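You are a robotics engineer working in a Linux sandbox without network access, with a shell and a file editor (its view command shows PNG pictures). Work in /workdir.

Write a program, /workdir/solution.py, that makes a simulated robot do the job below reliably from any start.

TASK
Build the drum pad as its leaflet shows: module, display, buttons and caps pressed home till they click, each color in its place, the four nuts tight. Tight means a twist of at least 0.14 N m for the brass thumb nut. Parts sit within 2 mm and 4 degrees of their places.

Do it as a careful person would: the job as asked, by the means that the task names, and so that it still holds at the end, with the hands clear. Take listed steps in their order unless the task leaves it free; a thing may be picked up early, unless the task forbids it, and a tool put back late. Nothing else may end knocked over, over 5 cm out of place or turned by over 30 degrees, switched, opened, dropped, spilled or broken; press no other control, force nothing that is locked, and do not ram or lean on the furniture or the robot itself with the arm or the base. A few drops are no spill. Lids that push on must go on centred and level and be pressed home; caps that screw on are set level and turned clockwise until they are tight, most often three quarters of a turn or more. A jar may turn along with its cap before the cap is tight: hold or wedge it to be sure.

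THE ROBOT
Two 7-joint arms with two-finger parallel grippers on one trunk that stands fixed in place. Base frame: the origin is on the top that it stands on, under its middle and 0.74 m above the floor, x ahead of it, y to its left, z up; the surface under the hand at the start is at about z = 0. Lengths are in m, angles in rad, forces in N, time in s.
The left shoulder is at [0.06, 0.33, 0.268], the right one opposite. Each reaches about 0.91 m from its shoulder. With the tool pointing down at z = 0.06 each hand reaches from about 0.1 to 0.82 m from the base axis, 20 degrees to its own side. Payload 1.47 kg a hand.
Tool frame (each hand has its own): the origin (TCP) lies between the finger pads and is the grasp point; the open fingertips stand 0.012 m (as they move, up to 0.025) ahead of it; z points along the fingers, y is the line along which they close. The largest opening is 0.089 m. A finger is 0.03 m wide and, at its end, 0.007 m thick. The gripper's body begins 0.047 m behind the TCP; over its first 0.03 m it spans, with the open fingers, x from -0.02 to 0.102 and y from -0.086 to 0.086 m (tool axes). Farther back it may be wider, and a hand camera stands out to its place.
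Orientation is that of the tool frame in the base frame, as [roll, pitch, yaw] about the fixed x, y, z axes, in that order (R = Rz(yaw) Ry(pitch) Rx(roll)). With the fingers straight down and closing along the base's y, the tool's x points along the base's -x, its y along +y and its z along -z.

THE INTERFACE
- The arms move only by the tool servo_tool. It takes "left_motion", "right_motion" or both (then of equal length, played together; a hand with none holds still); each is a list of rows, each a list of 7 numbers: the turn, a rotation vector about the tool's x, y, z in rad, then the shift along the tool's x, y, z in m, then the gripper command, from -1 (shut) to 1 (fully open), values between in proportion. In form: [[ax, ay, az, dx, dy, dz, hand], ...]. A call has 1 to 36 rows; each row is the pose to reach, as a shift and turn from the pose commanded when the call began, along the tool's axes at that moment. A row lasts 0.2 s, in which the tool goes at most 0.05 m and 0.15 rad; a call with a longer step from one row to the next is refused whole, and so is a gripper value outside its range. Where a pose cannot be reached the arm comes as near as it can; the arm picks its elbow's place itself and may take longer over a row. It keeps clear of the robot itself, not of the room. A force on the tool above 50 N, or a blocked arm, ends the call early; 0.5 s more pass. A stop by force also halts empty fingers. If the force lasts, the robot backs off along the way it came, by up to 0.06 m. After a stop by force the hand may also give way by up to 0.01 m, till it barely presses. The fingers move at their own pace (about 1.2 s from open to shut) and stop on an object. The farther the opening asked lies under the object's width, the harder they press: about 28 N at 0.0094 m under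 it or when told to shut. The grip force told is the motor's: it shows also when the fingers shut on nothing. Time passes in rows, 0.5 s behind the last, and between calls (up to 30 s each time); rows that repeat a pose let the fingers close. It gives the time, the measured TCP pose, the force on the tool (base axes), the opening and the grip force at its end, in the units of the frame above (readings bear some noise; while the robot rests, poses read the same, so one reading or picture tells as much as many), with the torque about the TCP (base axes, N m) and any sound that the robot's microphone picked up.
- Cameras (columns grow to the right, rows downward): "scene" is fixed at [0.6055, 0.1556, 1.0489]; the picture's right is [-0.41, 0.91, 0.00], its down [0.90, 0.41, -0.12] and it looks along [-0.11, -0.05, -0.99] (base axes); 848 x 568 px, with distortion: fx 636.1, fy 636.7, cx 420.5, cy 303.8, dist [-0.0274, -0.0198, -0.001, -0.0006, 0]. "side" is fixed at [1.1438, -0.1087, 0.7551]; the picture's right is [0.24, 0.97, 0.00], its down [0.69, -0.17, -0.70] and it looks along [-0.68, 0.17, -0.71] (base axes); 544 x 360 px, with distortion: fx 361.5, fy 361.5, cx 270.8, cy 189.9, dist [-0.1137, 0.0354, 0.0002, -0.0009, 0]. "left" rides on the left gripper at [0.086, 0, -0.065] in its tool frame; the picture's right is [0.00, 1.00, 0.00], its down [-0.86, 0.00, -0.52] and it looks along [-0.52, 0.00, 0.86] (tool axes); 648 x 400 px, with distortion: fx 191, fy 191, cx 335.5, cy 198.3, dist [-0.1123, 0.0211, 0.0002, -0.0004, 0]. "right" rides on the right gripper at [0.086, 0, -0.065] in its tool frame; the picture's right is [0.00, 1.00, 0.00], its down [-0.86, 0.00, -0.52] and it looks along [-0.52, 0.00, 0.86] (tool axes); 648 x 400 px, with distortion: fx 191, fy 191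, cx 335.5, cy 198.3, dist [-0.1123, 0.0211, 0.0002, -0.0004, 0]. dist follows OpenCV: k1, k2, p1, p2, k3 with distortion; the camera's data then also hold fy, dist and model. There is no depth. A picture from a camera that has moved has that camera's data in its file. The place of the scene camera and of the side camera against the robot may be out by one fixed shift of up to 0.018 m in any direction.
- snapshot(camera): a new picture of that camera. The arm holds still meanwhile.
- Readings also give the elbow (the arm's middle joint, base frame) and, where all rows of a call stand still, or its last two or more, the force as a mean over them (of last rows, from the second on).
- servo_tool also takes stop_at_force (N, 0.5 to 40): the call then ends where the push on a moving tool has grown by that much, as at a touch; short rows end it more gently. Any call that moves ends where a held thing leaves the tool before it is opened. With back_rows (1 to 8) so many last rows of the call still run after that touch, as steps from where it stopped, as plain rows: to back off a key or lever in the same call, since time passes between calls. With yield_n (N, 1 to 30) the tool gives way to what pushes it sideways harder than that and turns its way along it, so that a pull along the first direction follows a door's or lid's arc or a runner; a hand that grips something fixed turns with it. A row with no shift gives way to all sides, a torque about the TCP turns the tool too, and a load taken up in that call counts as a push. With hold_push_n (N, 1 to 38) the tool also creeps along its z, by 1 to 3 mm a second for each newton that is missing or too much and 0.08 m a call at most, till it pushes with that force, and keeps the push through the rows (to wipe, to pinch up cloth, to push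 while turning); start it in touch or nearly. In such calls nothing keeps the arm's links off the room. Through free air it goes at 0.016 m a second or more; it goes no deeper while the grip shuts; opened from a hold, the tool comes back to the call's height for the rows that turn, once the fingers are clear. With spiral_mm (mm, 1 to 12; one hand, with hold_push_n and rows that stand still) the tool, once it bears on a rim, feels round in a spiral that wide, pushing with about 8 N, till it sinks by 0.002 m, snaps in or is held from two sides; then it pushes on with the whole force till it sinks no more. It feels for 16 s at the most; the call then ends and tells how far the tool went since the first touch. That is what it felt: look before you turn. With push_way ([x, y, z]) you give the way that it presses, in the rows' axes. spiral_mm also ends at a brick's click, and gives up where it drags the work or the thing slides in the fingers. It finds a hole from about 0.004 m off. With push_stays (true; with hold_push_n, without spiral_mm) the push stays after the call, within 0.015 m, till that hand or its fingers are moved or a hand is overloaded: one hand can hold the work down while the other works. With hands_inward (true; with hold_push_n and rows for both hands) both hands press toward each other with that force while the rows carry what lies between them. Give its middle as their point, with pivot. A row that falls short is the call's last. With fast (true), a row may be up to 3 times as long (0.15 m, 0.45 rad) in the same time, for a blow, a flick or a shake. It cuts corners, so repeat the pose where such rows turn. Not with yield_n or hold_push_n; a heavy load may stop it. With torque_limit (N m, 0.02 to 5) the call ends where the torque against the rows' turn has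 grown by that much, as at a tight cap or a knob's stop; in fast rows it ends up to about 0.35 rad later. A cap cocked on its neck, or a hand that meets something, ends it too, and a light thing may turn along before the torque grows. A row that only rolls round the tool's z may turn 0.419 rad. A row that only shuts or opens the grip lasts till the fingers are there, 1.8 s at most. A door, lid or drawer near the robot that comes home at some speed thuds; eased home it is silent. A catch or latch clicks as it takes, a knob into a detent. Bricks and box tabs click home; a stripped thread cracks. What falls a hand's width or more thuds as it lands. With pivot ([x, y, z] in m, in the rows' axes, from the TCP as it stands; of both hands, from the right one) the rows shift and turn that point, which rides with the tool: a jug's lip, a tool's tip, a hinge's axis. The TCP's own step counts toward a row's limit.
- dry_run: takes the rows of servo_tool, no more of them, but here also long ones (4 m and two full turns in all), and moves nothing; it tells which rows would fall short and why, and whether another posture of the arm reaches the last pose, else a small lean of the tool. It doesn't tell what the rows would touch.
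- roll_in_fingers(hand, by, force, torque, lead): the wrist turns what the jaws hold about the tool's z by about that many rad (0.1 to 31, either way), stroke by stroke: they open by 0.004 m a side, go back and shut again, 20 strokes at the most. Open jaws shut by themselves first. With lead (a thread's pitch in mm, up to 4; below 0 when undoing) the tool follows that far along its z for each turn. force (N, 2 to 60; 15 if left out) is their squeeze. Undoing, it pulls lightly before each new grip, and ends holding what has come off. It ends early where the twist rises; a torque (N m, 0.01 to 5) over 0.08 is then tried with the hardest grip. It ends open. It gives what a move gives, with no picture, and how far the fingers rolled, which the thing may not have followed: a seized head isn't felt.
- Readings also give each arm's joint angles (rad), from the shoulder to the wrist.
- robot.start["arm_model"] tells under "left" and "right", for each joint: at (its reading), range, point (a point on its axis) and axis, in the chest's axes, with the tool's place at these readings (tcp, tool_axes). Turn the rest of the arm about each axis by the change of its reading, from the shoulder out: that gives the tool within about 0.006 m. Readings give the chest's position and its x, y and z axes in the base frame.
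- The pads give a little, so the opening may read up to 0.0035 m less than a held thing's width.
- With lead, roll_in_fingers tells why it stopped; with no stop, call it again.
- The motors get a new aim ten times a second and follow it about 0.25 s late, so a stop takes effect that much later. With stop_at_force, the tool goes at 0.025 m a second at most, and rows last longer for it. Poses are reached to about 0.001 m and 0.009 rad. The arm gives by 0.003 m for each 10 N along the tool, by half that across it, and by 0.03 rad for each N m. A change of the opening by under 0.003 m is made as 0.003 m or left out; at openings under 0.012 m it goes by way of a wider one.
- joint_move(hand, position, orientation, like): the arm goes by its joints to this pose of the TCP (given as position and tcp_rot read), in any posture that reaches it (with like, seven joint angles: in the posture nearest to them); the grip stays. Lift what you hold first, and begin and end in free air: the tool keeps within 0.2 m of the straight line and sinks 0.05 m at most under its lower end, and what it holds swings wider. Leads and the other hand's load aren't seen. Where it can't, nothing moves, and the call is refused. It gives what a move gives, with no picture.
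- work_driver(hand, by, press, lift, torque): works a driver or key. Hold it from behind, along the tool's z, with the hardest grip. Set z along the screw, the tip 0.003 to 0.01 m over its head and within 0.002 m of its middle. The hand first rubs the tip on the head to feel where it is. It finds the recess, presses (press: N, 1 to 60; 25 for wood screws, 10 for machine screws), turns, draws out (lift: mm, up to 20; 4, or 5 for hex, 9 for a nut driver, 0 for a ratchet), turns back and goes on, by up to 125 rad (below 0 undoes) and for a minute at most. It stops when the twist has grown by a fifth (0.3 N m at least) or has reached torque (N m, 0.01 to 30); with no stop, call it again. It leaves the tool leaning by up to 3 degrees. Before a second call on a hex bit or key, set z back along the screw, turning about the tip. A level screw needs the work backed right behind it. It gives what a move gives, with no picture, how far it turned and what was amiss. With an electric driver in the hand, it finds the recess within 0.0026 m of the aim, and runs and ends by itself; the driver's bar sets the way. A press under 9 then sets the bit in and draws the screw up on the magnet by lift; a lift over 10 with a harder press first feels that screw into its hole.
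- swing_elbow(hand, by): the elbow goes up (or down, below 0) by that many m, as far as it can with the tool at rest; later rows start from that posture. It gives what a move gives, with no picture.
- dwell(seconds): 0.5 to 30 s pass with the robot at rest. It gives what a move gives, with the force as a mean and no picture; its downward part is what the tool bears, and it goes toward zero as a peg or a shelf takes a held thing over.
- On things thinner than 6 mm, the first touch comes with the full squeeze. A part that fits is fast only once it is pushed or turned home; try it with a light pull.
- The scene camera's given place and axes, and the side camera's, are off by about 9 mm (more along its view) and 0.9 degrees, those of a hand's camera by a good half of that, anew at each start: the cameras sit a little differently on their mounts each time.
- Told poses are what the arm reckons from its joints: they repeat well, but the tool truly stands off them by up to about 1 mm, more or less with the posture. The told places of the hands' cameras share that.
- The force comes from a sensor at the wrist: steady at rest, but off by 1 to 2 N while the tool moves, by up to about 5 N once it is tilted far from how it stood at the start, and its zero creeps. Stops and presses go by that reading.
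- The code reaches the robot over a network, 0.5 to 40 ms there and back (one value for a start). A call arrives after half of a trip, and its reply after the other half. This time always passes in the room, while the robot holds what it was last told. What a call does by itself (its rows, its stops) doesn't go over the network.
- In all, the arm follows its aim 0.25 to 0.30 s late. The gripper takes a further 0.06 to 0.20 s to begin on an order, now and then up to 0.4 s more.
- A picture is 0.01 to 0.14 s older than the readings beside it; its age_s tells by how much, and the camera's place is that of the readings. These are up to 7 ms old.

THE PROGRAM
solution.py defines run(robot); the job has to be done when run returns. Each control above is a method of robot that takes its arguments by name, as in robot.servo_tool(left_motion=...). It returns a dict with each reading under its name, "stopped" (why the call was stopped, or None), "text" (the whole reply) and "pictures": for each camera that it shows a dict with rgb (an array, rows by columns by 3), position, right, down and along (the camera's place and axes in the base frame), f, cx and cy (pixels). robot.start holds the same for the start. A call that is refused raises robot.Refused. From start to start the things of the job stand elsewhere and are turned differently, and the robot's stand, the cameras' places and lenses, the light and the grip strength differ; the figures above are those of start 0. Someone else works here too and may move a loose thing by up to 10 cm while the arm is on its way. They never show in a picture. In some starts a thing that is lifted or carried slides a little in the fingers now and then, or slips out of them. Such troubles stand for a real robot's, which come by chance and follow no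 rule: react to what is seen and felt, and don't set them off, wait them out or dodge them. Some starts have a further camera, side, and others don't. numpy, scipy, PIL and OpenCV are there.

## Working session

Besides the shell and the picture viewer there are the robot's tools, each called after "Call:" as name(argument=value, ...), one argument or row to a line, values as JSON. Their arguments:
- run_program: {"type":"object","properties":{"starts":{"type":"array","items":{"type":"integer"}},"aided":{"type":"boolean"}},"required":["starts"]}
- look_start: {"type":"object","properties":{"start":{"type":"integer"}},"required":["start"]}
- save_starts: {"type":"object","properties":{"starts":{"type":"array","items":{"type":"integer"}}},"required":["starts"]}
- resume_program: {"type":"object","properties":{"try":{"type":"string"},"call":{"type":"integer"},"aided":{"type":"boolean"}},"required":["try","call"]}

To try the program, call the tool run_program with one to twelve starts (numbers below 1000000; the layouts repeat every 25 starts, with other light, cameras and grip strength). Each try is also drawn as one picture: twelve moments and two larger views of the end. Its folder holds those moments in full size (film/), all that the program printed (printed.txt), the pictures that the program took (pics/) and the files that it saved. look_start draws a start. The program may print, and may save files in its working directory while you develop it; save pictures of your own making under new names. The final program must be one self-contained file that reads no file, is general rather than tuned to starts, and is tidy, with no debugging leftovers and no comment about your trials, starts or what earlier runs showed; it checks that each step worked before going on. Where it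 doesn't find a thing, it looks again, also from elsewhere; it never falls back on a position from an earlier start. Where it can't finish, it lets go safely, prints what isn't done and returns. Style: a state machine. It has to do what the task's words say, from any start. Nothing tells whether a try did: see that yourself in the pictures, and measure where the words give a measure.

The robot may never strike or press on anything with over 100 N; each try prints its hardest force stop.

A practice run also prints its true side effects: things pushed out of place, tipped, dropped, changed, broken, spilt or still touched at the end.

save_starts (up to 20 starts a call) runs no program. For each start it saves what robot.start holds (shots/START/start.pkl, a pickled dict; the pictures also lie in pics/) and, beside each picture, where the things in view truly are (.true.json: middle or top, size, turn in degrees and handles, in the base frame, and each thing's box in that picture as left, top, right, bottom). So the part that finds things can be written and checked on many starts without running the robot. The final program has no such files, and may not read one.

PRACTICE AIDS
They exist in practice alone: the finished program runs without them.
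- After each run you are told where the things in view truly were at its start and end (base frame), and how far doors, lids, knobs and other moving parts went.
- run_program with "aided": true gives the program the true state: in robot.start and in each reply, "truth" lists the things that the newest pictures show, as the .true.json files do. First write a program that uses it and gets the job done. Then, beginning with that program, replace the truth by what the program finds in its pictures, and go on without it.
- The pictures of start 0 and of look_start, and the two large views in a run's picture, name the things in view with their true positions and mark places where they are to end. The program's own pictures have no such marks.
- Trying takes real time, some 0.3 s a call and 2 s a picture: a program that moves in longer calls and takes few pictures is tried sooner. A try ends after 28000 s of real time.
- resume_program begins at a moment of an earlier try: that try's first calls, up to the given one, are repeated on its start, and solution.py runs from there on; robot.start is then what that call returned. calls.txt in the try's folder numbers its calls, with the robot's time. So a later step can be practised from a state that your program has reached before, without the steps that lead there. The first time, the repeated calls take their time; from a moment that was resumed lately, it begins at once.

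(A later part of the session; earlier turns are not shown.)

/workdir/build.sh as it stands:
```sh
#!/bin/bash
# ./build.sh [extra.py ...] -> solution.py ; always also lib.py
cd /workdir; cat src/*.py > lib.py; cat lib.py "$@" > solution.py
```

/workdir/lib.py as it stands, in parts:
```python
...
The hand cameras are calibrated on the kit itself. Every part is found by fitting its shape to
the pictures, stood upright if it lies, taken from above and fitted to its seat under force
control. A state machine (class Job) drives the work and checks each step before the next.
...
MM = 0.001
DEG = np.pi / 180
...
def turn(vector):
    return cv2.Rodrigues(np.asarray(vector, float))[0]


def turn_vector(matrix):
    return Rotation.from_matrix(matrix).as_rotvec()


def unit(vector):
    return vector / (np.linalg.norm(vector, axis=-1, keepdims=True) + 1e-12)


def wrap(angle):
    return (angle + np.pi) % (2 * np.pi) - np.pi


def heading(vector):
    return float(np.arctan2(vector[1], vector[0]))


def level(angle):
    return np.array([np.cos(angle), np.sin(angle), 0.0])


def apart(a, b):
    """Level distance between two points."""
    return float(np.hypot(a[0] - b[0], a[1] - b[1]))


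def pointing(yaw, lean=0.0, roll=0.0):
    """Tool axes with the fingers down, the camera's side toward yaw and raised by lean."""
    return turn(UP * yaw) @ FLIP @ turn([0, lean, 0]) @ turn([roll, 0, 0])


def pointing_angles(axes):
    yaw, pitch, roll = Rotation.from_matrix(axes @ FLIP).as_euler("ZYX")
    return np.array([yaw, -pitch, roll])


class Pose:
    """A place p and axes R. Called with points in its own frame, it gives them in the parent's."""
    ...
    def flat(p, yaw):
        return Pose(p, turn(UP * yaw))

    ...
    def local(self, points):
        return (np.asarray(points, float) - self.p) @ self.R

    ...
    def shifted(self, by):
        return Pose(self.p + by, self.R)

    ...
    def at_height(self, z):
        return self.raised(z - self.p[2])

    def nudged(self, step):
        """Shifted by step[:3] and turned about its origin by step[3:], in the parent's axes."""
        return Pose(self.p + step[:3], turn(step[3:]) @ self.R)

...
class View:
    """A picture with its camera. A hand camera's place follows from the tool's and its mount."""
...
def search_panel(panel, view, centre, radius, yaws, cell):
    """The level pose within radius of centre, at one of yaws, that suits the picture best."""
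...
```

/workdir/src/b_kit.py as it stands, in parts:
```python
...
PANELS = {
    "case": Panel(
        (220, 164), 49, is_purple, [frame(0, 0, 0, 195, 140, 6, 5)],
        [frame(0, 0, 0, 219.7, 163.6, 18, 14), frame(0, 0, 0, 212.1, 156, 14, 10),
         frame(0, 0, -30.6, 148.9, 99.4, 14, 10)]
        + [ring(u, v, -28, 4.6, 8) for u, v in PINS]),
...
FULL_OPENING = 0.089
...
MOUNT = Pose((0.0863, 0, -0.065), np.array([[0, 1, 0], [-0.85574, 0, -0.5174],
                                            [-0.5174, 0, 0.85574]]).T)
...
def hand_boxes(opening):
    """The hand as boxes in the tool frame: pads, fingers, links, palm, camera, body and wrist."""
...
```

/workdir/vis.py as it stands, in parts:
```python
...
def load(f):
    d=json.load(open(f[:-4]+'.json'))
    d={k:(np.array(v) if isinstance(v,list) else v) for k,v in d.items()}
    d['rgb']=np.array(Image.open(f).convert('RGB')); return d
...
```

```bash
cd /workdir; cut -c1-250 runs/011_start1/out.txt; ls runs/011_start1/pics
```

```text
button touch 424.2 [ 0.5341 -0.0321  0.0899] [ 0.001  0.    -0.   ] yaw 0.11 w 0.0 F [-0.4  0.1 -0.1] [-0.01, -0.05, 0.0] {'stopped': 'stopped in row 5 (left hand): the force on th'}
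button 425.1 [ 0.5343 -0.0322  0.0899] [ 0.001 -0.002  0.   ] yaw 0.23 w 0.0 F [-0.2  0.2  1.7] [0.01, -0.01, -0.01] {}
button 426.0 [ 0.5343 -0.0322  0.0899] [ 0.001 -0.002  0.   ] yaw 0.23 w 0.0 F [ 0.  -0.1  2.1] [0.01, -0.02, 0.0] {}
button 426.9 [ 0.5344 -0.0323  0.0899] [ 0.001 -0.002  0.   ] yaw 0.11 w 0.0 F [-0.9  0.9  3.8] [0.02, 0.0, 0.0] {}
button 427.9 [ 0.5342 -0.0322  0.0898] [-0.    -0.003 -0.   ] yaw 0.23 w 0.0 F [-0.2  0.7  4.9] [0.04, -0.02, 0.0] {}
button 428.8 [ 0.5345 -0.0323  0.0898] [ 0.002 -0.002  0.   ] yaw 0.11 w 0.0 F [-2.1  1.6  7.1] [0.12, 0.05, 0.01] {}
button 429.7 [ 0.5344 -0.0323  0.0898] [-0.    -0.003 -0.   ] yaw 0.23 w 0.0 F [-1.4  2.2  8.7] [0.06, 0.06, 0.0] {}
button 430.7 [ 0.5344 -0.0323  0.0898] [-0.    -0.003 -0.   ] yaw 0.23 w 0.0 F [-1.4  2.1  8.5] [0.07, 0.04, 0.0] {}
button 431.6 [ 0.5345 -0.0323  0.0897] [-0.    -0.003 -0.   ] yaw 0.23 w 0.0 F [-2.   2.6 10.2] [0.1, 0.07, -0.01] {}
button 432.5 [ 0.5345 -0.0324  0.0897] [-0.    -0.003 -0.   ] yaw 0.23 w 0.0 F [-2.6  3.4 11.9] [0.11, 0.11, -0.01] {}
button 433.4 [ 0.5345 -0.0324  0.0897] [-0.    -0.003 -0.   ] yaw 0.23 w 0.0 F [-3.6  4.  13.7] [0.14, 0.11, 0.0] {}
button 434.4 [ 0.5346 -0.0324  0.0897] [-0.    -0.003 -0.   ] yaw 0.23 w 0.0 F [-3.4  4.  13.9] [0.13, 0.15, -0.01] {}
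button 435.3 [ 0.5346 -0.0325  0.0897] [ 0.002 -0.003  0.   ] yaw 0.23 w 0.0 F [-4.5  4.5 15.6] [0.21, 0.12, -0.01] {}
button 436.2 [ 0.5346 -0.0325  0.0896] [ 0.002 -0.003  0.   ] yaw 0.23 w 0.0 F [-5.2  5.2 17.2] [0.22, 0.16, -0.01] {}
button 437.2 [ 0.5346 -0.0325  0.0896] [-0.    -0.003 -0.   ] yaw 0.11 w 0.0 F [-5.3  4.8 18.4] [0.17, 0.22, 0.0] {}
button 438.1 [ 0.5348 -0.0327  0.0899] [-0.    -0.003 -0.   ] yaw 0.11 w 0.0 F [-6.3  5.5 19.9] [0.17, 0.2, 0.0] {}
button 439.0 [ 0.5348 -0.0327  0.0899] [-0.    -0.003 -0.   ] yaw 0.11 w 0.0 F [-6.4  5.3 20. ] [0.2, 0.18, -0.01] {}
button 439.9 [ 0.5348 -0.0327  0.0898] [-0.    -0.003 -0.   ] yaw 0.11 w 0.0 F [-6.9  6.1 21.7] [0.21, 0.24, -0.01] {}
button 440.9 [ 0.5349 -0.0328  0.0897] [-0.    -0.003 -0.   ] yaw 0.11 w 0.0 F [-7.5  6.6 23.5] [0.25, 0.29, -0.01] {}
button 441.8 [ 0.5344 -0.0324  0.0888] [ 0.002 -0.003  0.   ] yaw 0.11 w 0.0 F [-9.1  8.1 24.7] [0.24, 0.26, -0.01] {'heard': 'snap'}
button 442.7 [ 0.5344 -0.0324  0.0888] [ 0.002 -0.003  0.   ] yaw 0.11 w 0.0 F [-9.1  8.1 24.5] [0.23, 0.24, -0.01] {}
button 443.7 [ 0.5345 -0.0325  0.0888] [ 0.002 -0.003  0.   ] yaw 0.11 w 0.0 F [-9.   9.3 26. ] [0.26, 0.29, -0.03] {}
button 444.6 [ 0.5345 -0.0325  0.0888] [ 0.002 -0.003  0.   ] yaw 0.11 w 0.0 F [-10.   10.   27.7] [0.28, 0.29, -0.02] {}
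  truth arcade button [0.534, -0.033, 0.045] 90.0 0 [0.026, 0.065]
cap touch 451.4 [ 0.4337 -0.082   0.0978] [ 0.001 -0.005  0.   ] yaw -0.11 w 0.0 F [-0.2 -0.3  0.8] [0.04, -0.03, 0.01] {'stopped': 'stopped in row 5 (left hand): the force on th'}
cap 452.3 [ 0.4339 -0.0821  0.0977] [ 0.001 -0.005  0.   ] yaw 0.0 w 0.0 F [-0.2  0.2  2.3] [0.04, -0.01, 0.0] {}
cap 453.2 [ 0.4339 -0.0822  0.0977] [ 0.001 -0.005  0.   ] yaw -0.11 w 0.0 F [-1.   1.1  4.6] [0.07, 0.0, 0.0] {}
cap 454.2 [ 0.4339 -0.0822  0.0977] [ 0.001 -0.005  0.   ] yaw -0.11 w 0.0 F [-1.1  1.2  4.8] [0.05, -0.02, 0.0] {}
cap 455.1 [ 0.434  -0.0822  0.0976] [ 0.002 -0.005  0.   ] yaw -0.11 w 0.0 F [-1.5  2.1  6.3] [0.08, 0.05, 0.0] {}
cap 456.0 [ 0.434  -0.0823  0.0976] [ 0.002 -0.005  0.   ] yaw -0.11 w 0.0 F [-2.2  3.   8.3] [0.09, 0.05, 0.0] {}
cap 456.9 [ 0.4339 -0.0823  0.0975] [-0.001 -0.007 -0.   ] yaw 0.0 w 0.0 F [-1.4  3.   9.5] [0.09, 0.03, 0.0] {}
cap 457.9 [ 0.4339 -0.0824  0.0975] [-0.001 -0.007 -0.   ] yaw 0.0 w 0.0 F [-1.3  2.9  9.6] [0.09, 0.04, 0.0] {}
cap 458.8 [ 0.434  -0.0825  0.0975] [ 0.002 -0.005  0.   ] yaw -0.11 w 0.0 F [-3.5  4.9 11.9] [0.11, 0.08, 0.0] {}
cap 459.7 [ 0.4339 -0.0825  0.0974] [-0.002 -0.009 -0.   ] yaw -0.11 w 0.0 F [-2.1  2.8 12.9] [0.14, 0.07, 0.0] {}
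cap 460.7 [ 0.4338 -0.0827  0.0972] [-0.001 -0.009 -0.   ] yaw 0.0 w 0.0 F [-3.   5.1 15.1] [0.2, 0.1, 0.01] {}
cap 461.6 [ 0.4338 -0.0828  0.0972] [-0.001 -0.009 -0.   ] yaw 0.0 w 0.0 F [-2.9  5.1 15.2] [0.18, 0.12, 0.0] {}
cap 462.5 [ 0.4338 -0.0828  0.0971] [-0.002 -0.009 -0.   ] yaw -0.11 w 0.0 F [-3.4  4.6 16.5] [0.17, 0.09, 0.0] {}
cap 463.5 [ 0.4339 -0.0828  0.0971] [-0.001 -0.009 -0.   ] yaw -0.11 w 0.0 F [-3.9  5.6 18.3] [0.16, 0.13, 0.0] {}
cap 464.4 [ 0.4339 -0.0829  0.0971] [-0.001 -0.009 -0.   ] yaw -0.11 w 0.0 F [-4.7  6.3 20.3] [0.2, 0.13, 0.01] {}
cap 465.3 [ 0.434  -0.0829  0.097 ] [-0.001 -0.009 -0.   ] yaw -0.11 w 0.0 F [-5.3  7.2 22.2] [0.22, 0.16, 0.0] {}
cap 466.2 [ 0.4341 -0.083   0.097 ] [-0.001 -0.009 -0.   ] yaw -0.11 w 0.0 F [-5.2  7.1 22.3] [0.22, 0.16, 0.01] {}
cap 467.2 [ 0.4341 -0.0831  0.0969] [-0.001 -0.009 -0.   ] yaw -0.11 w 0.0 F [-5.8  8.  23.9] [0.24, 0.19, 0.0] {}
cap 468.1 [ 0.434  -0.0831  0.0962] [-0.001 -0.009 -0.   ] yaw -0.11 w 0.0 F [-6.1  8.3 24.6] [0.26, 0.23, 0.0] {'heard': 'snap'}
cap 469.1 [ 0.4341 -0.0831  0.0962] [-0.001 -0.009 -0.   ] yaw -0.11 w 0.0 F [-6.5  8.9 25.9] [0.3, 0.25, 0.0] {}
cap 470.0 [ 0.4341 -0.0832  0.0962] [ 0.002 -0.009  0.   ] yaw -0.11 w 0.0 F [-7.1  9.7 27.9] [0.32, 0.27, 0.0] {}
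cap 470.9 [ 0.4342 -0.0833  0.0962] [ 0.    -0.009  0.   ] yaw -0.11 w 0.0 F [-7.3  9.5 27.7] [0.33, 0.23, 0.0] {}
cap 471.8 [ 0.4343 -0.0834  0.0962] [ 0.002 -0.009  0.   ] yaw -0.11 w 0.0 F [-7.9 10.8 29.7] [0.31, 0.27, 0.01] {}
swing 478.3 [ 0.5194 -0.06    0.1105] [-0.005 -0.501 -0.002] yaw 0.23 w 0.0887 F [ 0.3 -0.2 -0.2] [0.03, 0.0, 0.05] {'left hand out of reach, approa': 'row 1'}
[ 0.403  0.442  0.4    1.957 -0.977  0.604  1.52 ] [0.207, 0.2449, 0.5122]
swing 479.1 [ 0.5194 -0.06    0.1105] [-0.005 -0.501 -0.002] yaw 0.23 w 0.0887 F [ 0.1 -0.2 -0.5] [0.03, -0.05, 0.04] {'left hand out of reach, approa': 'row 1'}
[ 0.403  0.442  0.4    1.957 -0.977  0.604  1.518] [0.207, 0.2449, 0.5122]
[-0.967 -0.754  0.579  2.506  0.396  1.321 -2.192] [-0.012, -0.1749, 0.5119]
swing 480.4 [ 0.3502 -0.4002  0.2496] [ 0.     0.001 -0.   ] yaw 89.67 w 0.0257 F [ 0.1  0.4 -0.2] [-0.05, 0.01, -0.01] {'right hand out of reach, appro': 'row 1'}
[-0.389 -0.62   0.126  2.525  0.077  1.234 -1.878] [-0.0559, -0.275, 0.5369]
258_left.json
258_left.png
290_side.json
290_side.png
291_left.json
291_left.png
321_left.json
321_left.png
325_left.json
325_left.png
327_left.json
327_left.png
```

```bash
cd /workdir
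cat > src/d_arm.py <<'EOF'
# ------------------------------------------------------------------------------------------------
# The arms
# ------------------------------------------------------------------------------------------------

CRUISE = 0.088
BRISK = (0.08, 0.3)
STEADY = (0.03, 0.14)


class Arm:
    """One arm: its readings, the pose last commanded (aim), its kinematics and its moves."""

    def __init__(self, robot, side):
        self.robot, self.side = robot, side
        chest = Pose(robot.start["chest position"], np.transpose(robot.start["chest axes"]))
        model = robot.start["arm_model"][side]
        self.zero, self.limits = np.array(model["at"]), np.array(model["range"])
        self.pivots, self.hinges = chest(model["point"]), unit(model["axis"] @ chest.R.T)
        tool_axes = turn(turn_vector(np.transpose(model["tool_axes"])))
        self.tool = chest * Pose(model["tcp"], tool_axes)
        self.shoulder = self.pivots[0]
        outward = np.sign(self.shoulder[1]) * 25 * DEG
        self.home = Pose(self.shoulder + 0.27 * level(outward), pointing(outward)).at_height(0.36)
        self.mount, self.grip, self.load = MOUNT, FULL_OPENING, np.zeros((0, 3))
        self.read(robot.start)
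        self.aim = self.pose

    def read(self, reply):
        def value(name):
            return np.array(reply[f"{self.side}_{name}"], float)

        self.pose = Pose(value("position"), Rotation.from_euler("xyz", value("tcp_rot")).as_matrix())
        self.joints, self.opening = value("joint angles"), float(value("gripper_width"))
        self.force, self.torque = value("ft_force"), value("ft_torque")
        return reply

    def look(self):
        reply = self.read(self.robot.snapshot(camera=self.side))
        return View(reply["pictures"][self.side], self)

    def azimuth(self, point):
        return heading(point - self.shoulder)

    def forward(self, joints):
        """The tool's pose and the Jacobian at these joint angles."""
        link, points, axes = Pose(), [], []
        for pivot, hinge, angle in zip(self.pivots, self.hinges, joints - self.zero):
            points.append(link(pivot))
            axes.append(link.R @ hinge)
            rotation = turn(hinge * angle)
            link = link * Pose(pivot - rotation @ pivot, rotation)
        tool = link * self.tool
        return tool, np.c_[np.cross(axes, tool.p - np.array(points)), axes].T

    def posture(self, pose):
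        """The joint angles with the elbow high that reach pose with some to spare, or None."""
        yaw, lean, roll = pointing_angles(pose.R)
        wrist = pose((0, 0, -0.25))
        azimuth = self.azimuth(wrist)
        joints = np.array([azimuth * np.sign(self.hinges[0, 2]), 0, 0, 1.6, 0, np.pi - 1.6,
                           wrap(yaw - azimuth) * np.sign(self.hinges[6, 2])])
        free = [0, 1, 3, 4, 5, 6]
        for share in np.minimum(np.arange(16) / 7, 1):
            axes = pointing(yaw, lean * share, roll * share)
            tool, jacobian = self.forward(joints)
            error = np.r_[wrist + 0.25 * axes[:, 2] - tool.p, turn_vector(axes @ tool.R.T)]
            if share == 1 and np.abs(error).max() < 0.001:
                spare = np.minimum(joints - self.limits[:, 0], self.limits[:, 1] - joints)
                return joints if spare.min() > 0.12 and joints[5] > 0.25 else None
            slope = jacobian[:, free]
            step = np.linalg.solve(slope.T @ slope + 1e-4 * np.eye(6), slope.T @ error)
            joints[free] += step / max(1, np.abs(step).max() / 0.5)
        return None

    def play(self, poses, **options):
        """Runs through poses, one a row. Gives the robot's reply."""
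        command = float(np.clip(2 * self.grip / FULL_OPENING - 1, -1, 1))
        for first in range(0, len(poses), 36):
            rows, last = [], np.zeros(3)
            for pose in poses[first:first + 36]:
                vector = turn_vector(self.aim.R.T @ pose.R)
                last = min(vector, vector - 2 * np.pi * unit(vector),
                           key=lambda v: np.linalg.norm(v - last))
                rows.append([*map(float, last), *map(float, self.aim.local(pose.p)), command])
            reply = self.read(self.robot.servo_tool(**{f"{self.side}_motion": rows}, **options))
            self.aim = pose
            if reply["stopped"] or "hold_push_n" in options:
                self.aim = self.pose
                break
        return reply

    def spaced(self, poses, pace):
        """Picks rows from a finely sampled path, evenly and no farther apart than pace allows."""
        poses = [self.aim] + poses
        steps = [max(np.linalg.norm(b.p - a.p) / pace[0],
                     np.linalg.norm(turn_vector(a.R.T @ b.R)) / pace[1])
                 for a, b in zip(poses, poses[1:])]
        gone = np.r_[0, np.cumsum(np.array(steps) + 1e-9)]
        rows = []
        for mark in np.linspace(0, gone[-1], int(np.ceil(gone[-1])) + 1)[1:]:
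            k = min(np.searchsorted(gone, mark), len(steps)) - 1
            a, b, share = poses[k], poses[k + 1], (mark - gone[k]) / (gone[k + 1] - gone[k])
            rows.append(a.nudged(share * np.r_[b.p - a.p, turn_vector(b.R @ a.R.T)]))
        return rows

    def move(self, goal, pace=STEADY, **options):
        """A short, straight move."""
        return self.play(self.spaced([goal], pace), **options)

    def lowest(self, axes):
        """How far the hand and what it holds reach below the TCP with these tool axes."""
        points = np.vstack([hand_corners(min(self.opening, self.grip)), self.load])
        return -float((points @ axes[2]).min())

    def travel(self, goal, opening=None, floor=CRUISE):
        """Goes up, across with nothing lower than floor, and down to goal. True if it got there."""
        if opening is not None:
            self.grip = opening
        start = self.aim
        ends = []
        for pose in (start, goal):
            angles = pointing_angles(pose.R)
            angles[0] = wrap(angles[0] - self.azimuth(pose((0, 0, -0.25))))
            ends.append(angles)
        twist = self.joints[6] * np.sign(self.hinges[6, 2])
        ends[0][0] = twist + wrap(ends[0][0] - twist)
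        wrists = [pose((0, 0, -0.25)) for pose in (start, goal)]
        path = []
        for share in np.linspace(0, 1, 13):
            wrist = wrists[0] + share * (wrists[1] - wrists[0])
            axes = pointing(*(ends[0] + share * (ends[1] - ends[0]) + [self.azimuth(wrist), 0, 0]))
            pose = Pose(wrist + 0.25 * axes[:, 2], axes)
            high, low = sorted((start.p[2], goal.p[2]), reverse=True)
            fall = share if start.p[2] > goal.p[2] else 1 - share
            path.append(pose.at_height(max(high - (high - low) * fall ** 2,
                                           floor + self.lowest(axes))))
        rows = self.spaced(path + [goal], BRISK)
        reply = self.play(rows + [goal], fast=True)
        there = (not reply["stopped"] and np.linalg.norm(self.pose.p - goal.p) < 0.004
                 and np.linalg.norm(turn_vector(self.pose.R.T @ goal.R)) < 0.04)
        if not there:
            self.aim = self.pose
        if abs(self.joints[2]) > 0.5:
            self.read(self.robot.swing_elbow(hand=self.side, by=0.3))
        return there

    def settle(self, goal, within=0.3 * MM):
        """Goes to goal and takes out what the readings show to be left."""
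        self.move(Pose(goal.p, goal.R))
        for _ in range(2):
            if np.linalg.norm(goal.p - self.pose.p) > within:
                self.move(self.aim.shifted(goal.p - self.pose.p))

    def open_to(self, opening):
        self.grip = opening
        return self.play([self.aim])

    def park(self):
        if np.linalg.norm(self.pose.p - self.home.p) > 0.02:
            self.travel(self.home, FULL_OPENING)

    def camera_over(self, point, height, yaw, lean=12 * DEG):
        """The tool pose that has point in the free part of the picture, from height above z = 0."""
        tool = Pose(R=pointing(yaw, lean))
        camera = np.r_[point[:2], height] + 0.15 * (height - point[2]) * level(yaw)
        return tool.shifted(camera - tool(MOUNT.p))


EOF
cat >> src/b_kit.py <<'EOF'
def hand_corners(opening):
    boxes = hand_boxes(opening)
    return np.vstack([boxes[:, pick, (0, 1, 2)] for pick in itertools.product((0, 1), repeat=3)])


EOF
cat > dev.py <<'EOF'
# ---- development only: recorder ----
import pickle, time, traceback
OUT = open('out.txt', 'w')
def log(*a):
    print(*[np.round(x, 4) if isinstance(x, (np.ndarray, float)) else x for x in a], file=OUT, flush=True)
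class Recorder:
    def __init__(s, robot):
        s._r = robot; s.start = robot.start; s.Refused = robot.Refused; s.f = open('rec.pkl', 'wb'); s.last = robot.start; s.n = 0
        pickle.dump(('start', {}, dict(robot.start)), s.f); s.t0 = time.time()
    def __getattr__(s, name):
        def call(**kw):
            s.n += 1
            try:
                o = getattr(s._r, name)(**kw)
            except s._r.Refused as e:
                pickle.dump((name, kw, ('refused', str(e))), s.f); s.f.flush(); log('  REFUSED', name, str(e)); raise
            pickle.dump((name, kw, dict(o)), s.f); s.f.flush(); s.last = o
            ex = {k[:60]: str(v)[:90] for k, v in o.items() if v is not None and k not in ('text', 'pictures', 'truth', 'clock', 'chest position', 'chest axes') and not k.startswith(('left_', 'right_', 'left joints', 'right joints'))}
            if ex: log('   #%d' % s.n, o.get('clock'), name, ex)
            return o
        return call
EOF
cat > e1.py <<'EOF'
def things(o):
    T=o.get('truth',[]);return T['things'] if isinstance(T,dict) else T
def run(robot):
    robot=Recorder(robot);log('wall',time.time())
    L,R=arms=[Arm(robot,s) for s in('left','right')]
    known=list(things(robot.start))
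    def go(a,goal,opening=None,floor=CRUISE,tag=''):
        q=a.posture(goal)
        if q is None: log('no posture',a.side,goal.p,tag);return False
        t=robot.last['clock'];ok=a.travel(goal,opening,floor);p=a.pose
        log(tag,a.side,ok,'dt',robot.last['clock']-t,'err',np.round((a.pose.p-goal.p)/MM,1),np.round(turn_vector(a.pose.R@goal.R.T),3),'q',np.round(a.joints,2),'dq',np.round(a.joints-q,2))
        return True
    def shot(a):
        v=a.look()
        for t in things(robot.last):
            if not any(np.linalg.norm(np.subtract(t['centre'],k['centre']))<0.008 and t['name']==k['name'] for k in known):known.append(t)
        return v
    for a in arms: go(a,a.home,tag='home')
    scene=View(robot.snapshot(camera='scene')['pictures']['scene'])
    case=search_panel(PANELS['case'],scene,(0.45,0),0.35,np.arange(0,180,4)*DEG,4*MM)
    if case.R[:2,1]@case.p[:2]>0: case=Pose.flat(case.p,case.yaw+np.pi)
    P={'case':case}
    for n in('board','plate'):P[n]=search_panel(PANELS[n],scene,case.p,0.42,case.yaw+np.array([-4,0,4,176,180,184])*DEG,3*MM)
    for n in P:log(n,P[n].p,P[n].yaw/DEG)
    for a,own,sg in((R,'plate',-1),(L,'board',1)):
        c=P[own].p;az=a.azimuth(c)
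        plan=[a.camera_over(c,0.2,az+sg*70*DEG,0),a.camera_over(c,0.19,az-sg*70*DEG,0)]
        for u in(0.36,0.21,0.06):
            x=case((sg*u,-0.17,-0.04));plan.append(a.camera_over(x,0.21,a.azimuth(x),20*DEG))
        c=case((sg*0.05,0,0));az=a.azimuth(c)
        plan+=[a.camera_over(c,0.2,az+60*DEG,5*DEG),a.camera_over(c,0.2,az-60*DEG,5*DEG)]
        for k,g in enumerate(plan):
            if go(a,g,tag='survey%d'%k):
                shot(a)
                if k==2:
                    p=a.pose;a.read(robot.dwell(seconds=0.5));log('  drift',np.round((a.pose.p-p.p)/MM,2),np.round(turn_vector(a.pose.R@p.R.T),4))
        def rank(t):
            n=t['name'];k=0 if 'module' in n or 'display' in n else 1 if 'cap' in n else 2 if 'nut' in n else 3
            odd=(t['tilt']>5 and not 82<t['tilt']<86)
            return k-3*odd+np.random.rand()*2.5
        mine=[t for t in known if t['size'][0]<0.08 and t['size'][1]<0.08 and sg*(apart(t['centre'],R.shoulder)-apart(t['centre'],L.shoulder))>0]
        for t in sorted(mine,key=rank)[:5]:
            x=np.array(t['centre']);az=a.azimuth(x);log('TARGET',robot.n,t['name'],x,t['tilt'],t['yaw'])
            if go(a,a.camera_over(x,0.17,az,15*DEG),0.045,tag='A'):shot(a)
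            g=Pose(x,pointing(az+np.random.uniform(-1.5,1.5))).at_height(0.085)
            if go(a,g,0.045,0.06,tag='B'):shot(a)
        go(a,a.home,FULL_OPENING,tag='home')
    log('wall',time.time())
EOF
./build.sh dev.py e1.py; python - <<'EOF'
import pickle,time,json
from lib import *
class Rb: start=pickle.load(open('shots/0/start.pkl','rb'))
print(json.load(open('shots/0/pics/000_scene.true.json'))['things'][3])
for s in('left','right'):
    a=Arm(Rb,s);t,_=a.forward(a.joints);print(t.p-a.pose.p,turn_vector(t.R@a.pose.R.T))
    t0=time.time();print(a.posture(a.home).round(2),time.time()-t0)
    for r in(0.15,0.2,0.3,0.5,0.65,0.68,0.70,0.72,0.74,0.78,0.82):
        print(r,[None if q is None else q.round(2).tolist() for q in [a.posture(Pose(a.shoulder+r*level(0.1),pointing(y,l*DEG)).at_height(0.04)) for y,l in((0.1,0),(0.1,20),(1.67,65))]])
EOF
```

```text
{'name': 'round display', 'centre': [0.578, -0.081, 0.019], 'size': [0.03, 0.03, 0.02], 'yaw': -94.0, 'tilt': 0, 'foot_top_z': [0.009, 0.029], 'box': [276, 280, 295, 299]}
[-0.00018486 -0.00019678  0.00031026] [-0.00092735 -0.00082958  0.00056912]
[-0.44 -0.7   0.    2.26 -0.    1.58  0.  ] 0.002790212631225586
0.15 [None, None, None]
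0.2 [None, None, None]
0.3 [[-0.1, -0.14, 0.0, 2.85, -0.0, 0.43, 0.0], None, [0.5, 0.41, 0.0, 2.43, -0.88, 1.31, 2.89]]
0.5 [[-0.1, 0.39, 0.0, 2.12, -0.0, 0.63, 0.0], None, [0.3, 0.77, 0.0, 1.77, -1.0, 1.42, 2.59]]
0.65 [[-0.1, 0.83, 0.0, 1.37, -0.0, 0.94, -0.0], [-0.1, 0.66, 0.0, 1.81, -0.0, 0.32, -0.0], [0.23, 1.26, 0.0, 0.89, -1.03, 1.59, 2.23]]
0.68 [[-0.1, 0.96, 0.0, 1.15, -0.0, 1.04, -0.0], [-0.1, 0.74, 0.0, 1.66, -0.0, 0.39, -0.0], None]
0.7 [[-0.1, 1.06, 0.0, 0.95, -0.0, 1.12, -0.0], [-0.1, 0.8, 0.0, 1.55, -0.0, 0.44, -0.0], None]
0.72 [[-0.1, 1.24, 0.0, 0.64, -0.0, 1.27, -0.0], [-0.1, 0.87, 0.0, 1.44, -0.0, 0.49, -0.0], None]
0.74 [None, [-0.1, 0.94, 0.0, 1.3, -0.0, 0.55, -0.0], None]
0.78 [None, [-0.1, 1.13, 0.0, 0.95, -0.0, 0.71, -0.0], None]
0.82 [None, None, None]
[ 9.98482375e-05 -4.95141455e-05 -5.21578208e-05] [ 0.00122602 -0.00034123  0.00118265]
[-0.44 -0.7   0.    2.26  0.    1.58 -0.  ] 0.002368927001953125
0.15 [None, None, None]
0.2 [None, None, None]
0.3 [[0.1, -0.14, 0.0, 2.85, 0.0, 0.43, -0.0], None, [-0.5, 0.41, 0.0, 2.43, 0.88, 1.31, -2.89]]
0.5 [[0.1, 0.39, 0.0, 2.12, 0.0, 0.63, -0.0], None, [-0.3, 0.77, 0.0, 1.77, 1.0, 1.42, -2.59]]
0.65 [[0.1, 0.83, 0.0, 1.37, -0.0, 0.94, -0.0], [0.1, 0.66, 0.0, 1.81, 0.0, 0.32, -0.0], [-0.23, 1.26, 0.0, 0.89, 1.03, 1.59, -2.23]]
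0.68 [[0.1, 0.96, 0.0, 1.15, -0.0, 1.04, -0.0], [0.1, 0.74, 0.0, 1.66, 0.0, 0.39, -0.0], None]
0.7 [[0.1, 1.06, 0.0, 0.95, -0.0, 1.12, -0.0], [0.1, 0.8, 0.0, 1.55, 0.0, 0.44, -0.0], None]
0.72 [[0.1, 1.24, 0.0, 0.64, -0.0, 1.27, -0.0], [0.1, 0.87, 0.0, 1.44, 0.0, 0.49, -0.0], None]
0.74 [None, [0.1, 0.94, 0.0, 1.3, 0.0, 0.55, -0.0], None]
0.78 [None, [0.1, 1.13, 0.0, 0.95, 0.0, 0.71, -0.0], None]
0.82 [None, None, None]
```

```bash
cd /workdir; python - <<'EOF'
s=open('src/d_arm.py').read()
i=s.index('    def camera_over')
s=s[:i]+'''    def camera_over(self, point, height, yaw):
        """A pose in reach with the camera at height and point in the free part of its picture."""
        for lean, ahead in ((0, 0.25), (15, 0.1), (30, -0.1), (35, -0.5)):
            tool = Pose(R=pointing(yaw, lean * DEG))
            camera = np.r_[point[:2], height] + ahead * (height - point[2]) * level(yaw)
            pose = tool.shifted(camera - tool(MOUNT.p))
            if self.posture(pose) is not None:
                return pose
        return None


'''
open('src/d_arm.py','w').write(s)
s=open('e1.py').read()
s=s.replace("*70*DEG,0)","*70*DEG)").replace("a.azimuth(x),20*DEG)","a.azimuth(x))").replace("*60*DEG,5*DEG)","*60*DEG)").replace("+60*DEG,5*DEG)","+60*DEG)").replace("-60*DEG,5*DEG)","-60*DEG)").replace("0.17,az,15*DEG","0.17,az")
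s=s.replace("        q=a.posture(goal)\n","        if goal is None: log('no view',a.side,tag);return False\n        q=a.posture(goal)\n")
open('e1.py','w').write(s)
EOF
./build.sh dev.py e1.py; grep -n "camera_over" e1.py
```

```text
28:        plan=[a.camera_over(c,0.2,az+sg*70*DEG),a.camera_over(c,0.19,az-sg*70*DEG)]
30:            x=case((sg*u,-0.17,-0.04));plan.append(a.camera_over(x,0.21,a.azimuth(x)))
32:        plan+=[a.camera_over(c,0.2,az+60*DEG),a.camera_over(c,0.2,az-60*DEG)]
45:            if go(a,a.camera_over(x,0.17,az),0.045,tag='A'):shot(a)
```

Call:
run_program(
  starts=[0,1],
  aided=true,
)

```text
start 0: the program crashed; ended at 6 s after 3 calls; force stops 0; side effects: none; picture: runs/012_start0/film.png
truly, at the start (base frame, m): encoder board middle [0.193, 0.158, 0.045], turned 135.0 degrees; face plate middle [0.619, -0.244, 0.025], turned 135.0 degrees; controller module middle [0.569, 0.014, 0.016], turned -129.0 degrees; round display middle [0.578, -0.081, 0.019], turned -94.0 degrees; brass thumb nut middle [0.575, 0.09, 0.016], turned 166.0 degrees; brass thumb nut middle [0.673, -0.135, 0.016], turned 174.0 degrees; brass thumb nut middle [0.722, -0.038, 0.009], turned 141.0 degrees; brass thumb nut middle [0.351, 0.115, 0.016], turned 29.0 degrees; arcade button middle [0.294, 0.271, 0.023], turned 53.0 degrees; arcade button middle [0.34, 0.346, 0.018], turned 27.0 degrees; arcade button middle [0.223, 0.315, 0.028], turned 135.0 degrees; arcade button middle [0.376, 0.277, 0.023], turned 177.0 degrees; arcade button middle [0.269, 0.361, 0.028], turned 135.0 degrees; arcade button middle [0.415, 0.186, 0.023], turned -24.0 degrees; arcade button middle [0.336, 0.17, 0.023], turned -62.0 degrees; arcade button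 middle [0.478, 0.154, 0.023], turned -94.0 degrees
truly, at the end (base frame, m): encoder board middle [0.193, 0.158, 0.045], turned 135.0 degrees; face plate middle [0.619, -0.244, 0.025], turned 135.0 degrees; controller module middle [0.569, 0.014, 0.016], turned -129.0 degrees; round display middle [0.578, -0.081, 0.019], turned -94.0 degrees; brass thumb nut middle [0.575, 0.09, 0.016], turned 166.0 degrees; brass thumb nut middle [0.673, -0.135, 0.016], turned 174.0 degrees; brass thumb nut middle [0.722, -0.038, 0.009], turned 141.0 degrees; brass thumb nut middle [0.351, 0.115, 0.016], turned 29.0 degrees; arcade button middle [0.294, 0.271, 0.023], turned 53.0 degrees; arcade button middle [0.34, 0.346, 0.018], turned 27.0 degrees; arcade button middle [0.223, 0.315, 0.028], turned 135.0 degrees; arcade button middle [0.376, 0.277, 0.023], turned 177.0 degrees; arcade button middle [0.269, 0.361, 0.028], turned 135.0 degrees; arcade button middle [0.415, 0.186, 0.023], turned -24.0 degrees; arcade button middle [0.336, 0.17, 0.023], turned -62.0 degrees; arcade button middle [0.478, 0.154, 0.023], turned -94.0 degrees
Traceback (most recent call last):
  File "solution.py", line 660, in run
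    if go(a,g,tag='survey%d'%k):
       ~~^^^^^^^^^^^^^^^^^^^^^^
  File "solution.py", line 637, in go
    t=robot.last['clock'];ok=a.travel(goal,opening,floor);p=a.pose
      ~~~~~~~~~~^^^^^^^^^
KeyError: 'clock'

start 1: the program crashed; ended at 6 s after 3 calls; force stops 0; side effects: none; picture: runs/012_start1/film.png
truly, at the start (base frame, m): encoder board middle [0.448, 0.275, 0.045], turned 90.0 degrees; face plate middle [0.465, -0.31, 0.025], turned 90.0 degrees; controller module middle [0.592, -0.224, 0.016], turned 166.0 degrees; round display middle [0.653, 0.244, 0.019], turned 85.0 degrees; brass thumb nut middle [0.564, -0.149, 0.016], turned -66.0 degrees; brass thumb nut middle [0.597, -0.03, 0.016], turned -107.0 degrees; brass thumb nut middle [0.616, 0.046, 0.016], turned -165.0 degrees; brass thumb nut middle [0.607, -0.087, 0.016], turned -76.0 degrees; arcade button middle [0.685, 0.043, 0.018], turned 24.0 degrees; arcade button middle [0.645, 0.305, 0.028], turned 90.0 degrees; arcade button middle [0.58, 0.365, 0.028], turned 90.0 degrees; arcade button middle [0.573, 0.23, 0.022], turned -174.0 degrees; arcade button middle [0.635, 0.359, 0.023], turned 132.0 degrees; arcade button middle [0.58, 0.305, 0.028], turned 90.0 degrees; arcade button middle [0.69, -0.014, 0.017], turned 18.0 degrees; arcade button middle [0.502, 0.157, 0.023], turned 88.0 degrees
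truly, at the end (base frame, m): encoder board middle [0.448, 0.275, 0.045], turned 90.0 degrees; face plate middle [0.465, -0.31, 0.025], turned 90.0 degrees; controller module middle [0.592, -0.224, 0.016], turned 166.0 degrees; round display middle [0.653, 0.244, 0.019], turned 85.0 degrees; brass thumb nut middle [0.564, -0.149, 0.016], turned -66.0 degrees; brass thumb nut middle [0.597, -0.03, 0.016], turned -107.0 degrees; brass thumb nut middle [0.616, 0.046, 0.016], turned -165.0 degrees; brass thumb nut middle [0.607, -0.087, 0.016], turned -76.0 degrees; arcade button middle [0.685, 0.043, 0.018], turned 24.0 degrees; arcade button middle [0.645, 0.305, 0.028], turned 90.0 degrees; arcade button middle [0.58, 0.365, 0.028], turned 90.0 degrees; arcade button middle [0.573, 0.23, 0.022], turned -174.0 degrees; arcade button middle [0.635, 0.359, 0.023], turned 132.0 degrees; arcade button middle [0.58, 0.305, 0.028], turned 90.0 degrees; arcade button middle [0.69, -0.014, 0.017], turned 18.0 degrees; arcade button middle [0.502, 0.157, 0.023], turned 88.0 degrees
Traceback (most recent call last):
  File "solution.py", line 660, in run
    if go(a,g,tag='survey%d'%k):
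       ~~^^^^^^^^^^^^^^^^^^^^^^
  File "solution.py", line 637, in go
    t=robot.last['clock'];ok=a.travel(goal,opening,floor);p=a.pose
      ~~~~~~~~~~^^^^^^^^^
KeyError: 'clock'
```

```bash
cd /workdir; ls runs; for d in $(ls -d runs/* | tail -2); do echo $d; cut -c1-230 $d/out.txt; cat $d/printed.txt | tail -5; done
```

```text
003_start1
004_start1
005_start1
006_start1
007_start1
008_start1
009_start1
010_start1
011_start1
012_start0
012_start1
runs/012_start0
wall 1798526592.8061
home left True dt 3.2 err [-0.2 -0.1 -0.1] [-0.    -0.003 -0.001] q [-0.48 -0.7   0.03  2.26  0.02  1.58 -0.02] dq [-0.04 -0.01  0.03  0.    0.02 -0.   -0.02]
home right True dt 3.2 err [-0.2 -0.8 -0.6] [-0.001 -0.002 -0.007] q [-0.61 -0.7   0.11  2.26  0.07  1.58 -0.08] dq [-0.17 -0.01  0.11  0.    0.07  0.   -0.08]
   #3 None snapshot {'taken': ''}
case [ 0.41  -0.048  0.049] 136.0
board [0.176 0.135 0.025] 136.0
plate [ 0.605 -0.273  0.027] 136.0
       ~~^^^^^^^^^^^^^^^^^^^^^^
  File "solution.py", line 637, in go
    t=robot.last['clock'];ok=a.travel(goal,opening,floor);p=a.pose
      ~~~~~~~~~~^^^^^^^^^
KeyError: 'clock'
runs/012_start1
wall 1798526591.3926
home left True dt 3.2 err [-0.1 -0.1  0.7] [ 0.001  0.002 -0.   ] q [ 0.07 -0.75 -0.31  2.25 -0.21  1.62  0.27] dq [ 0.51 -0.05 -0.31 -0.01 -0.21  0.04  0.27]
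home right True dt 3.1 err [ 0.2  0.2 -0.4] [-0.002 -0.003  0.   ] q [-0.28 -0.7  -0.1   2.26 -0.07  1.58  0.08] dq [ 0.16 -0.01 -0.1   0.   -0.07  0.    0.08]
   #3 None snapshot {'taken': ''}
case [0.49  0.004 0.049] 88.0
board [0.442 0.295 0.025] 92.0
plate [ 0.457 -0.299  0.027] 88.0
       ~~^^^^^^^^^^^^^^^^^^^^^^
  File "solution.py", line 637, in go
    t=robot.last['clock'];ok=a.travel(goal,opening,floor);p=a.pose
      ~~~~~~~~~~^^^^^^^^^
KeyError: 'clock'
```

```bash
cd /workdir; cat > rec.py <<'EOF'
import pickle
def load(d):
    out=[];f=open(d+'/rec.pkl','rb')
    while True:
        try: out.append(pickle.load(f))
        except EOFError: return out
def things(o):
    T=o.get('truth',[]);return T['things'] if isinstance(T,dict) else T
EOF
python -c "
import rec
r=rec.load('runs/012_start1');o=r[3][2];print(o.keys(),o['text'],{k:v for k,v in o['pictures']['scene'].items() if k!='rgb'});print(r[2][2]['text'])"
```

```text
dict_keys(['stopped', 'text', 'taken', 'truth', 'pictures']) taken {'position': array([ 0.9658, -0.0111,  1.0215]), 'right': array([0.1754, 0.9845, 0.    ]), 'down': array([ 0.9147, -0.163 , -0.3697]), 'along': array([-0.364 ,  0.0649, -0.9291]), 'f': 719.6, 'cx': 420.5, 'cy': 303.8, 'fy': 720.2, 'dist': array([-0.0274, -0.0198, -0.001 , -0.0006,  0.    ]), 'model': 'radial', 'age_s': 0.093}
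clock: 6.3
left_position: [0.3049, 0.4437, 0.3607]
left_tcp_rot: [-3.14, 0.002, 0.435]
left_ft_force: [0.6, 0.0, -0.1]
left_ft_torque: [-0.01, 0.08, 0.0]
left_gripper_width: 0.0887
left_finger_force: 0.1
left_joint angles: [0.075, -0.747, -0.314, 2.248, -0.213, 1.618, 0.267]
left_elbow: [-0.1012, 0.358, 0.517]
right_position: [0.3047, -0.4442, 0.3596]
right_tcp_rot: [-3.142, -0.003, -0.436]
right_ft_force: [0.0, 0.1, 0.0]
right_ft_torque: [-0.02, 0.02, 0.01]
right_gripper_width: 0.0887
right_finger_force: 0.1
right_joint angles: [-0.278, -0.705, -0.101, 2.262, -0.066, 1.58, 0.082]
right_elbow: [-0.0859, -0.2938, 0.5249]
right joints allow a turn about the tool's z of: [4.712, -4.712]
chest position: [-0.0001, -0.0003, 0.2679]
chest axes: [[1.0, 0.0, 0.0], [0.0, 1.0, 0.0], [0.0, 0.0, 1.0]]
```

```bash
cd /workdir; python - <<'EOF'
import pickle
from lib import *
L=pickle.load(open('runs/006_start1/log.pkl','rb'))
for tag,h,p,R,q,w,pic in L[:24]:
    T=Pose(p,R);C=Pose(pic['position'],np.stack([pic[k] for k in('right','down','along')],1))
    print(tag,h,np.round((C.p-T(MOUNT.p))/MM,2),np.round((T.local(C.p)-MOUNT.p)/MM,2),np.round(turn_vector(C.R@(T*MOUNT).R.T),4),round(T.yaw/DEG),pic['age_s'])
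EOF
```

```text
plate right [0.19 0.5  0.85] [ 0.1   0.53 -0.85] [-0.0004  0.0009  0.0021] 149 0.099
plate right [0.24 0.7  0.85] [ 0.69  0.26 -0.85] [0.0011 0.0008 0.0007] 92 0.084
plate right [0.17 0.95 1.07] [ 0.8  -0.55 -1.06] [ 0.0004 -0.0005  0.0015] 45 0.102
plate right [0.45 0.43 1.01] [ 0.44 -0.43 -1.01] [ 0.     -0.0011  0.0004] 0 0.087
plate right [0.46 0.89 0.8 ] [-0.32 -0.95 -0.8 ] [-0.0014  0.0003  0.0015] -46 0.072
plate right [0.4  0.71 0.96] [-0.71 -0.38 -0.96] [0.0005 0.     0.0017] -92 0.09
case right [0.15 0.61 0.46] [-0.61 -0.13 -0.46] [ 0.0006 -0.      0.0001] -92 0.075
case right [0.29 0.49 0.86] [-0.15 -0.55 -0.86] [0.0005 0.0004 0.0007] -46 0.083
case right [0.34 0.61 0.99] [ 0.33 -0.61 -0.99] [-0.0013 -0.      0.0015] 0 0.102
case right [0.48 0.87 0.67] [ 0.96 -0.25 -0.67] [-0.0001 -0.0004 -0.0005] 46 0.076
case right [0.23 0.72 0.7 ] [ 0.72  0.24 -0.7 ] [-0.0002 -0.0008  0.0007] 92 0.095
case right [-0.09  0.82  0.99] [ 0.5   0.65 -0.99] [ 0.     -0.0006 -0.    ] 149 0.08
board left [-0.23 -0.22 -0.84] [ 0.08 -0.31  0.84] [ 0.0005 -0.0008  0.0009] 149 0.087
board left [-0.15 -0.27 -0.9 ] [-0.26 -0.16  0.9 ] [0.0001 0.0001 0.0011] 91 0.095
board left [ 0.01 -0.28 -0.83] [-0.2   0.21  0.83] [-0.0007 -0.0003 -0.0005] 46 0.08
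board left [ 0.08 -0.2  -0.67] [0.08 0.2  0.67] [-0.0004  0.0009  0.0013] 0 0.098
board left [-0.13 -0.16 -0.63] [0.02 0.21 0.63] [-0.0006 -0.0009  0.0015] -46 0.083
board left [ 0.06 -0.38 -0.51] [ 0.38 -0.08  0.51] [-0.0005  0.0004  0.0007] -92 0.101
case left [-0.24 -0.28 -0.61] [0.29 0.23 0.61] [-0.0004 -0.0007  0.0013] -92 0.077
case left [-0.02 -0.37 -0.37] [0.24 0.27 0.37] [-0.0006 -0.0004  0.0008] -45 0.095
case left [-0.2  -0.54 -0.66] [-0.21  0.54  0.66] [ 0.0001 -0.0006 -0.0001] 0 0.103
case left [ 0.07 -0.23 -0.67] [-0.11  0.21  0.67] [-0.0001  0.0008  0.001 ] 45 0.088
case left [-0.31 -0.37 -0.5 ] [-0.36 -0.31  0.5 ] [0.0002 0.0011 0.001 ] 92 0.106
case left [-0.24 -0.25 -0.57] [ 0.08 -0.33  0.57] [-0.0005 -0.0005  0.0007] 149 0.081
```

```bash
cd /workdir; python - <<'EOF'
s=open('src/d_arm.py').read()
s=s.replace('''        reply = self.read(self.robot.snapshot(camera=self.side))
        return View(reply["pictures"][self.side], self)''','''        return View(self.robot.snapshot(camera=self.side)["pictures"][self.side], self)''')
open('src/d_arm.py','w').write(s)
s=open('dev.py').read()
s=s.replace("s.f.flush(); s.last = o\n","s.f.flush(); s.last = o; s.clock = o.get('clock', s.clock)\n").replace("s.n = 0\n","s.n = 0; s.clock = 0\n").replace("'text', 'pictures',","'text', 'taken', 'pictures',")
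open('dev.py','w').write(s)
s=open('e1.py').read()
s=s.replace("robot.last['clock']","robot.clock")
open('e1.py','w').write(s)
EOF
./build.sh dev.py e1.py
```

```text
(no output)
```

Call:
run_program(
  starts=[0,1],
  aided=true,
)

```text
start 0: the program ran to its end; ended at 77 s after 70 calls; force stops 0; side effects: none; picture: runs/013_start0/film.png
truly, at the start (base frame, m): encoder board middle [0.193, 0.158, 0.045], turned 135.0 degrees; face plate middle [0.619, -0.244, 0.025], turned 135.0 degrees; controller module middle [0.569, 0.014, 0.016], turned -129.0 degrees; round display middle [0.578, -0.081, 0.019], turned -94.0 degrees; brass thumb nut middle [0.575, 0.09, 0.016], turned 166.0 degrees; brass thumb nut middle [0.673, -0.135, 0.016], turned 174.0 degrees; brass thumb nut middle [0.722, -0.038, 0.009], turned 141.0 degrees; brass thumb nut middle [0.351, 0.115, 0.016], turned 29.0 degrees; arcade button middle [0.294, 0.271, 0.023], turned 53.0 degrees; arcade button middle [0.34, 0.346, 0.018], turned 27.0 degrees; arcade button middle [0.223, 0.315, 0.028], turned 135.0 degrees; arcade button middle [0.376, 0.277, 0.023], turned 177.0 degrees; arcade button middle [0.269, 0.361, 0.028], turned 135.0 degrees; arcade button middle [0.415, 0.186, 0.023], turned -24.0 degrees; arcade button middle [0.336, 0.17, 0.023], turned -62.0 degrees; arcade button middle [0.478, 0.154, 0.023], turned -94.0 degrees
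truly, at the end (base frame, m): encoder board middle [0.193, 0.158, 0.045], turned 135.0 degrees; face plate middle [0.619, -0.244, 0.025], turned 135.0 degrees; controller module middle [0.569, 0.014, 0.016], turned -129.0 degrees; round display middle [0.578, -0.081, 0.019], turned -94.0 degrees; brass thumb nut middle [0.575, 0.09, 0.016], turned 166.0 degrees; brass thumb nut middle [0.673, -0.135, 0.016], turned 174.0 degrees; brass thumb nut middle [0.722, -0.038, 0.009], turned 141.0 degrees; brass thumb nut middle [0.351, 0.115, 0.016], turned 29.0 degrees; arcade button middle [0.294, 0.271, 0.023], turned 53.0 degrees; arcade button middle [0.34, 0.346, 0.018], turned 27.0 degrees; arcade button middle [0.223, 0.315, 0.028], turned 135.0 degrees; arcade button middle [0.376, 0.277, 0.023], turned 177.0 degrees; arcade button middle [0.269, 0.361, 0.028], turned 135.0 degrees; arcade button middle [0.415, 0.186, 0.023], turned -24.0 degrees; arcade button middle [0.336, 0.17, 0.023], turned -62.0 degrees; arcade button middle [0.478, 0.154, 0.023], turned -94.0 degrees

start 1: the program ran to its end; ended at 71 s after 77 calls; force stops 0; side effects: none; picture: runs/013_start1/film.png
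truly, at the start (base frame, m): encoder board middle [0.448, 0.275, 0.045], turned 90.0 degrees; face plate middle [0.465, -0.31, 0.025], turned 90.0 degrees; controller module middle [0.592, -0.224, 0.016], turned 166.0 degrees; round display middle [0.653, 0.244, 0.019], turned 85.0 degrees; brass thumb nut middle [0.564, -0.149, 0.016], turned -66.0 degrees; brass thumb nut middle [0.597, -0.03, 0.016], turned -107.0 degrees; brass thumb nut middle [0.616, 0.046, 0.016], turned -165.0 degrees; brass thumb nut middle [0.607, -0.087, 0.016], turned -76.0 degrees; arcade button middle [0.685, 0.043, 0.018], turned 24.0 degrees; arcade button middle [0.645, 0.305, 0.028], turned 90.0 degrees; arcade button middle [0.58, 0.365, 0.028], turned 90.0 degrees; arcade button middle [0.573, 0.23, 0.022], turned -174.0 degrees; arcade button middle [0.635, 0.359, 0.023], turned 132.0 degrees; arcade button middle [0.58, 0.305, 0.028], turned 90.0 degrees; arcade button middle [0.69, -0.014, 0.017], turned 18.0 degrees; arcade button middle [0.502, 0.157, 0.023], turned 88.0 degrees
truly, at the end (base frame, m): encoder board middle [0.448, 0.275, 0.045], turned 90.0 degrees; face plate middle [0.465, -0.31, 0.025], turned 90.0 degrees; controller module middle [0.592, -0.224, 0.016], turned 166.0 degrees; round display middle [0.653, 0.244, 0.019], turned 85.0 degrees; brass thumb nut middle [0.564, -0.149, 0.016], turned -66.0 degrees; brass thumb nut middle [0.597, -0.03, 0.016], turned -107.0 degrees; brass thumb nut middle [0.616, 0.046, 0.016], turned -165.0 degrees; brass thumb nut middle [0.607, -0.087, 0.016], turned -76.0 degrees; arcade button middle [0.685, 0.043, 0.018], turned 24.0 degrees; arcade button middle [0.645, 0.305, 0.028], turned 90.0 degrees; arcade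 button middle [0.58, 0.365, 0.028], turned 90.0 degrees; arcade button middle [0.573, 0.23, 0.022], turned -174.0 degrees; arcade button middle [0.635, 0.359, 0.023], turned 132.0 degrees; arcade button middle [0.58, 0.305, 0.028], turned 90.0 degrees; arcade button middle [0.69, -0.014, 0.017], turned 18.0 degrees; arcade button middle [0.502, 0.157, 0.023], turned 88.0 degrees
```

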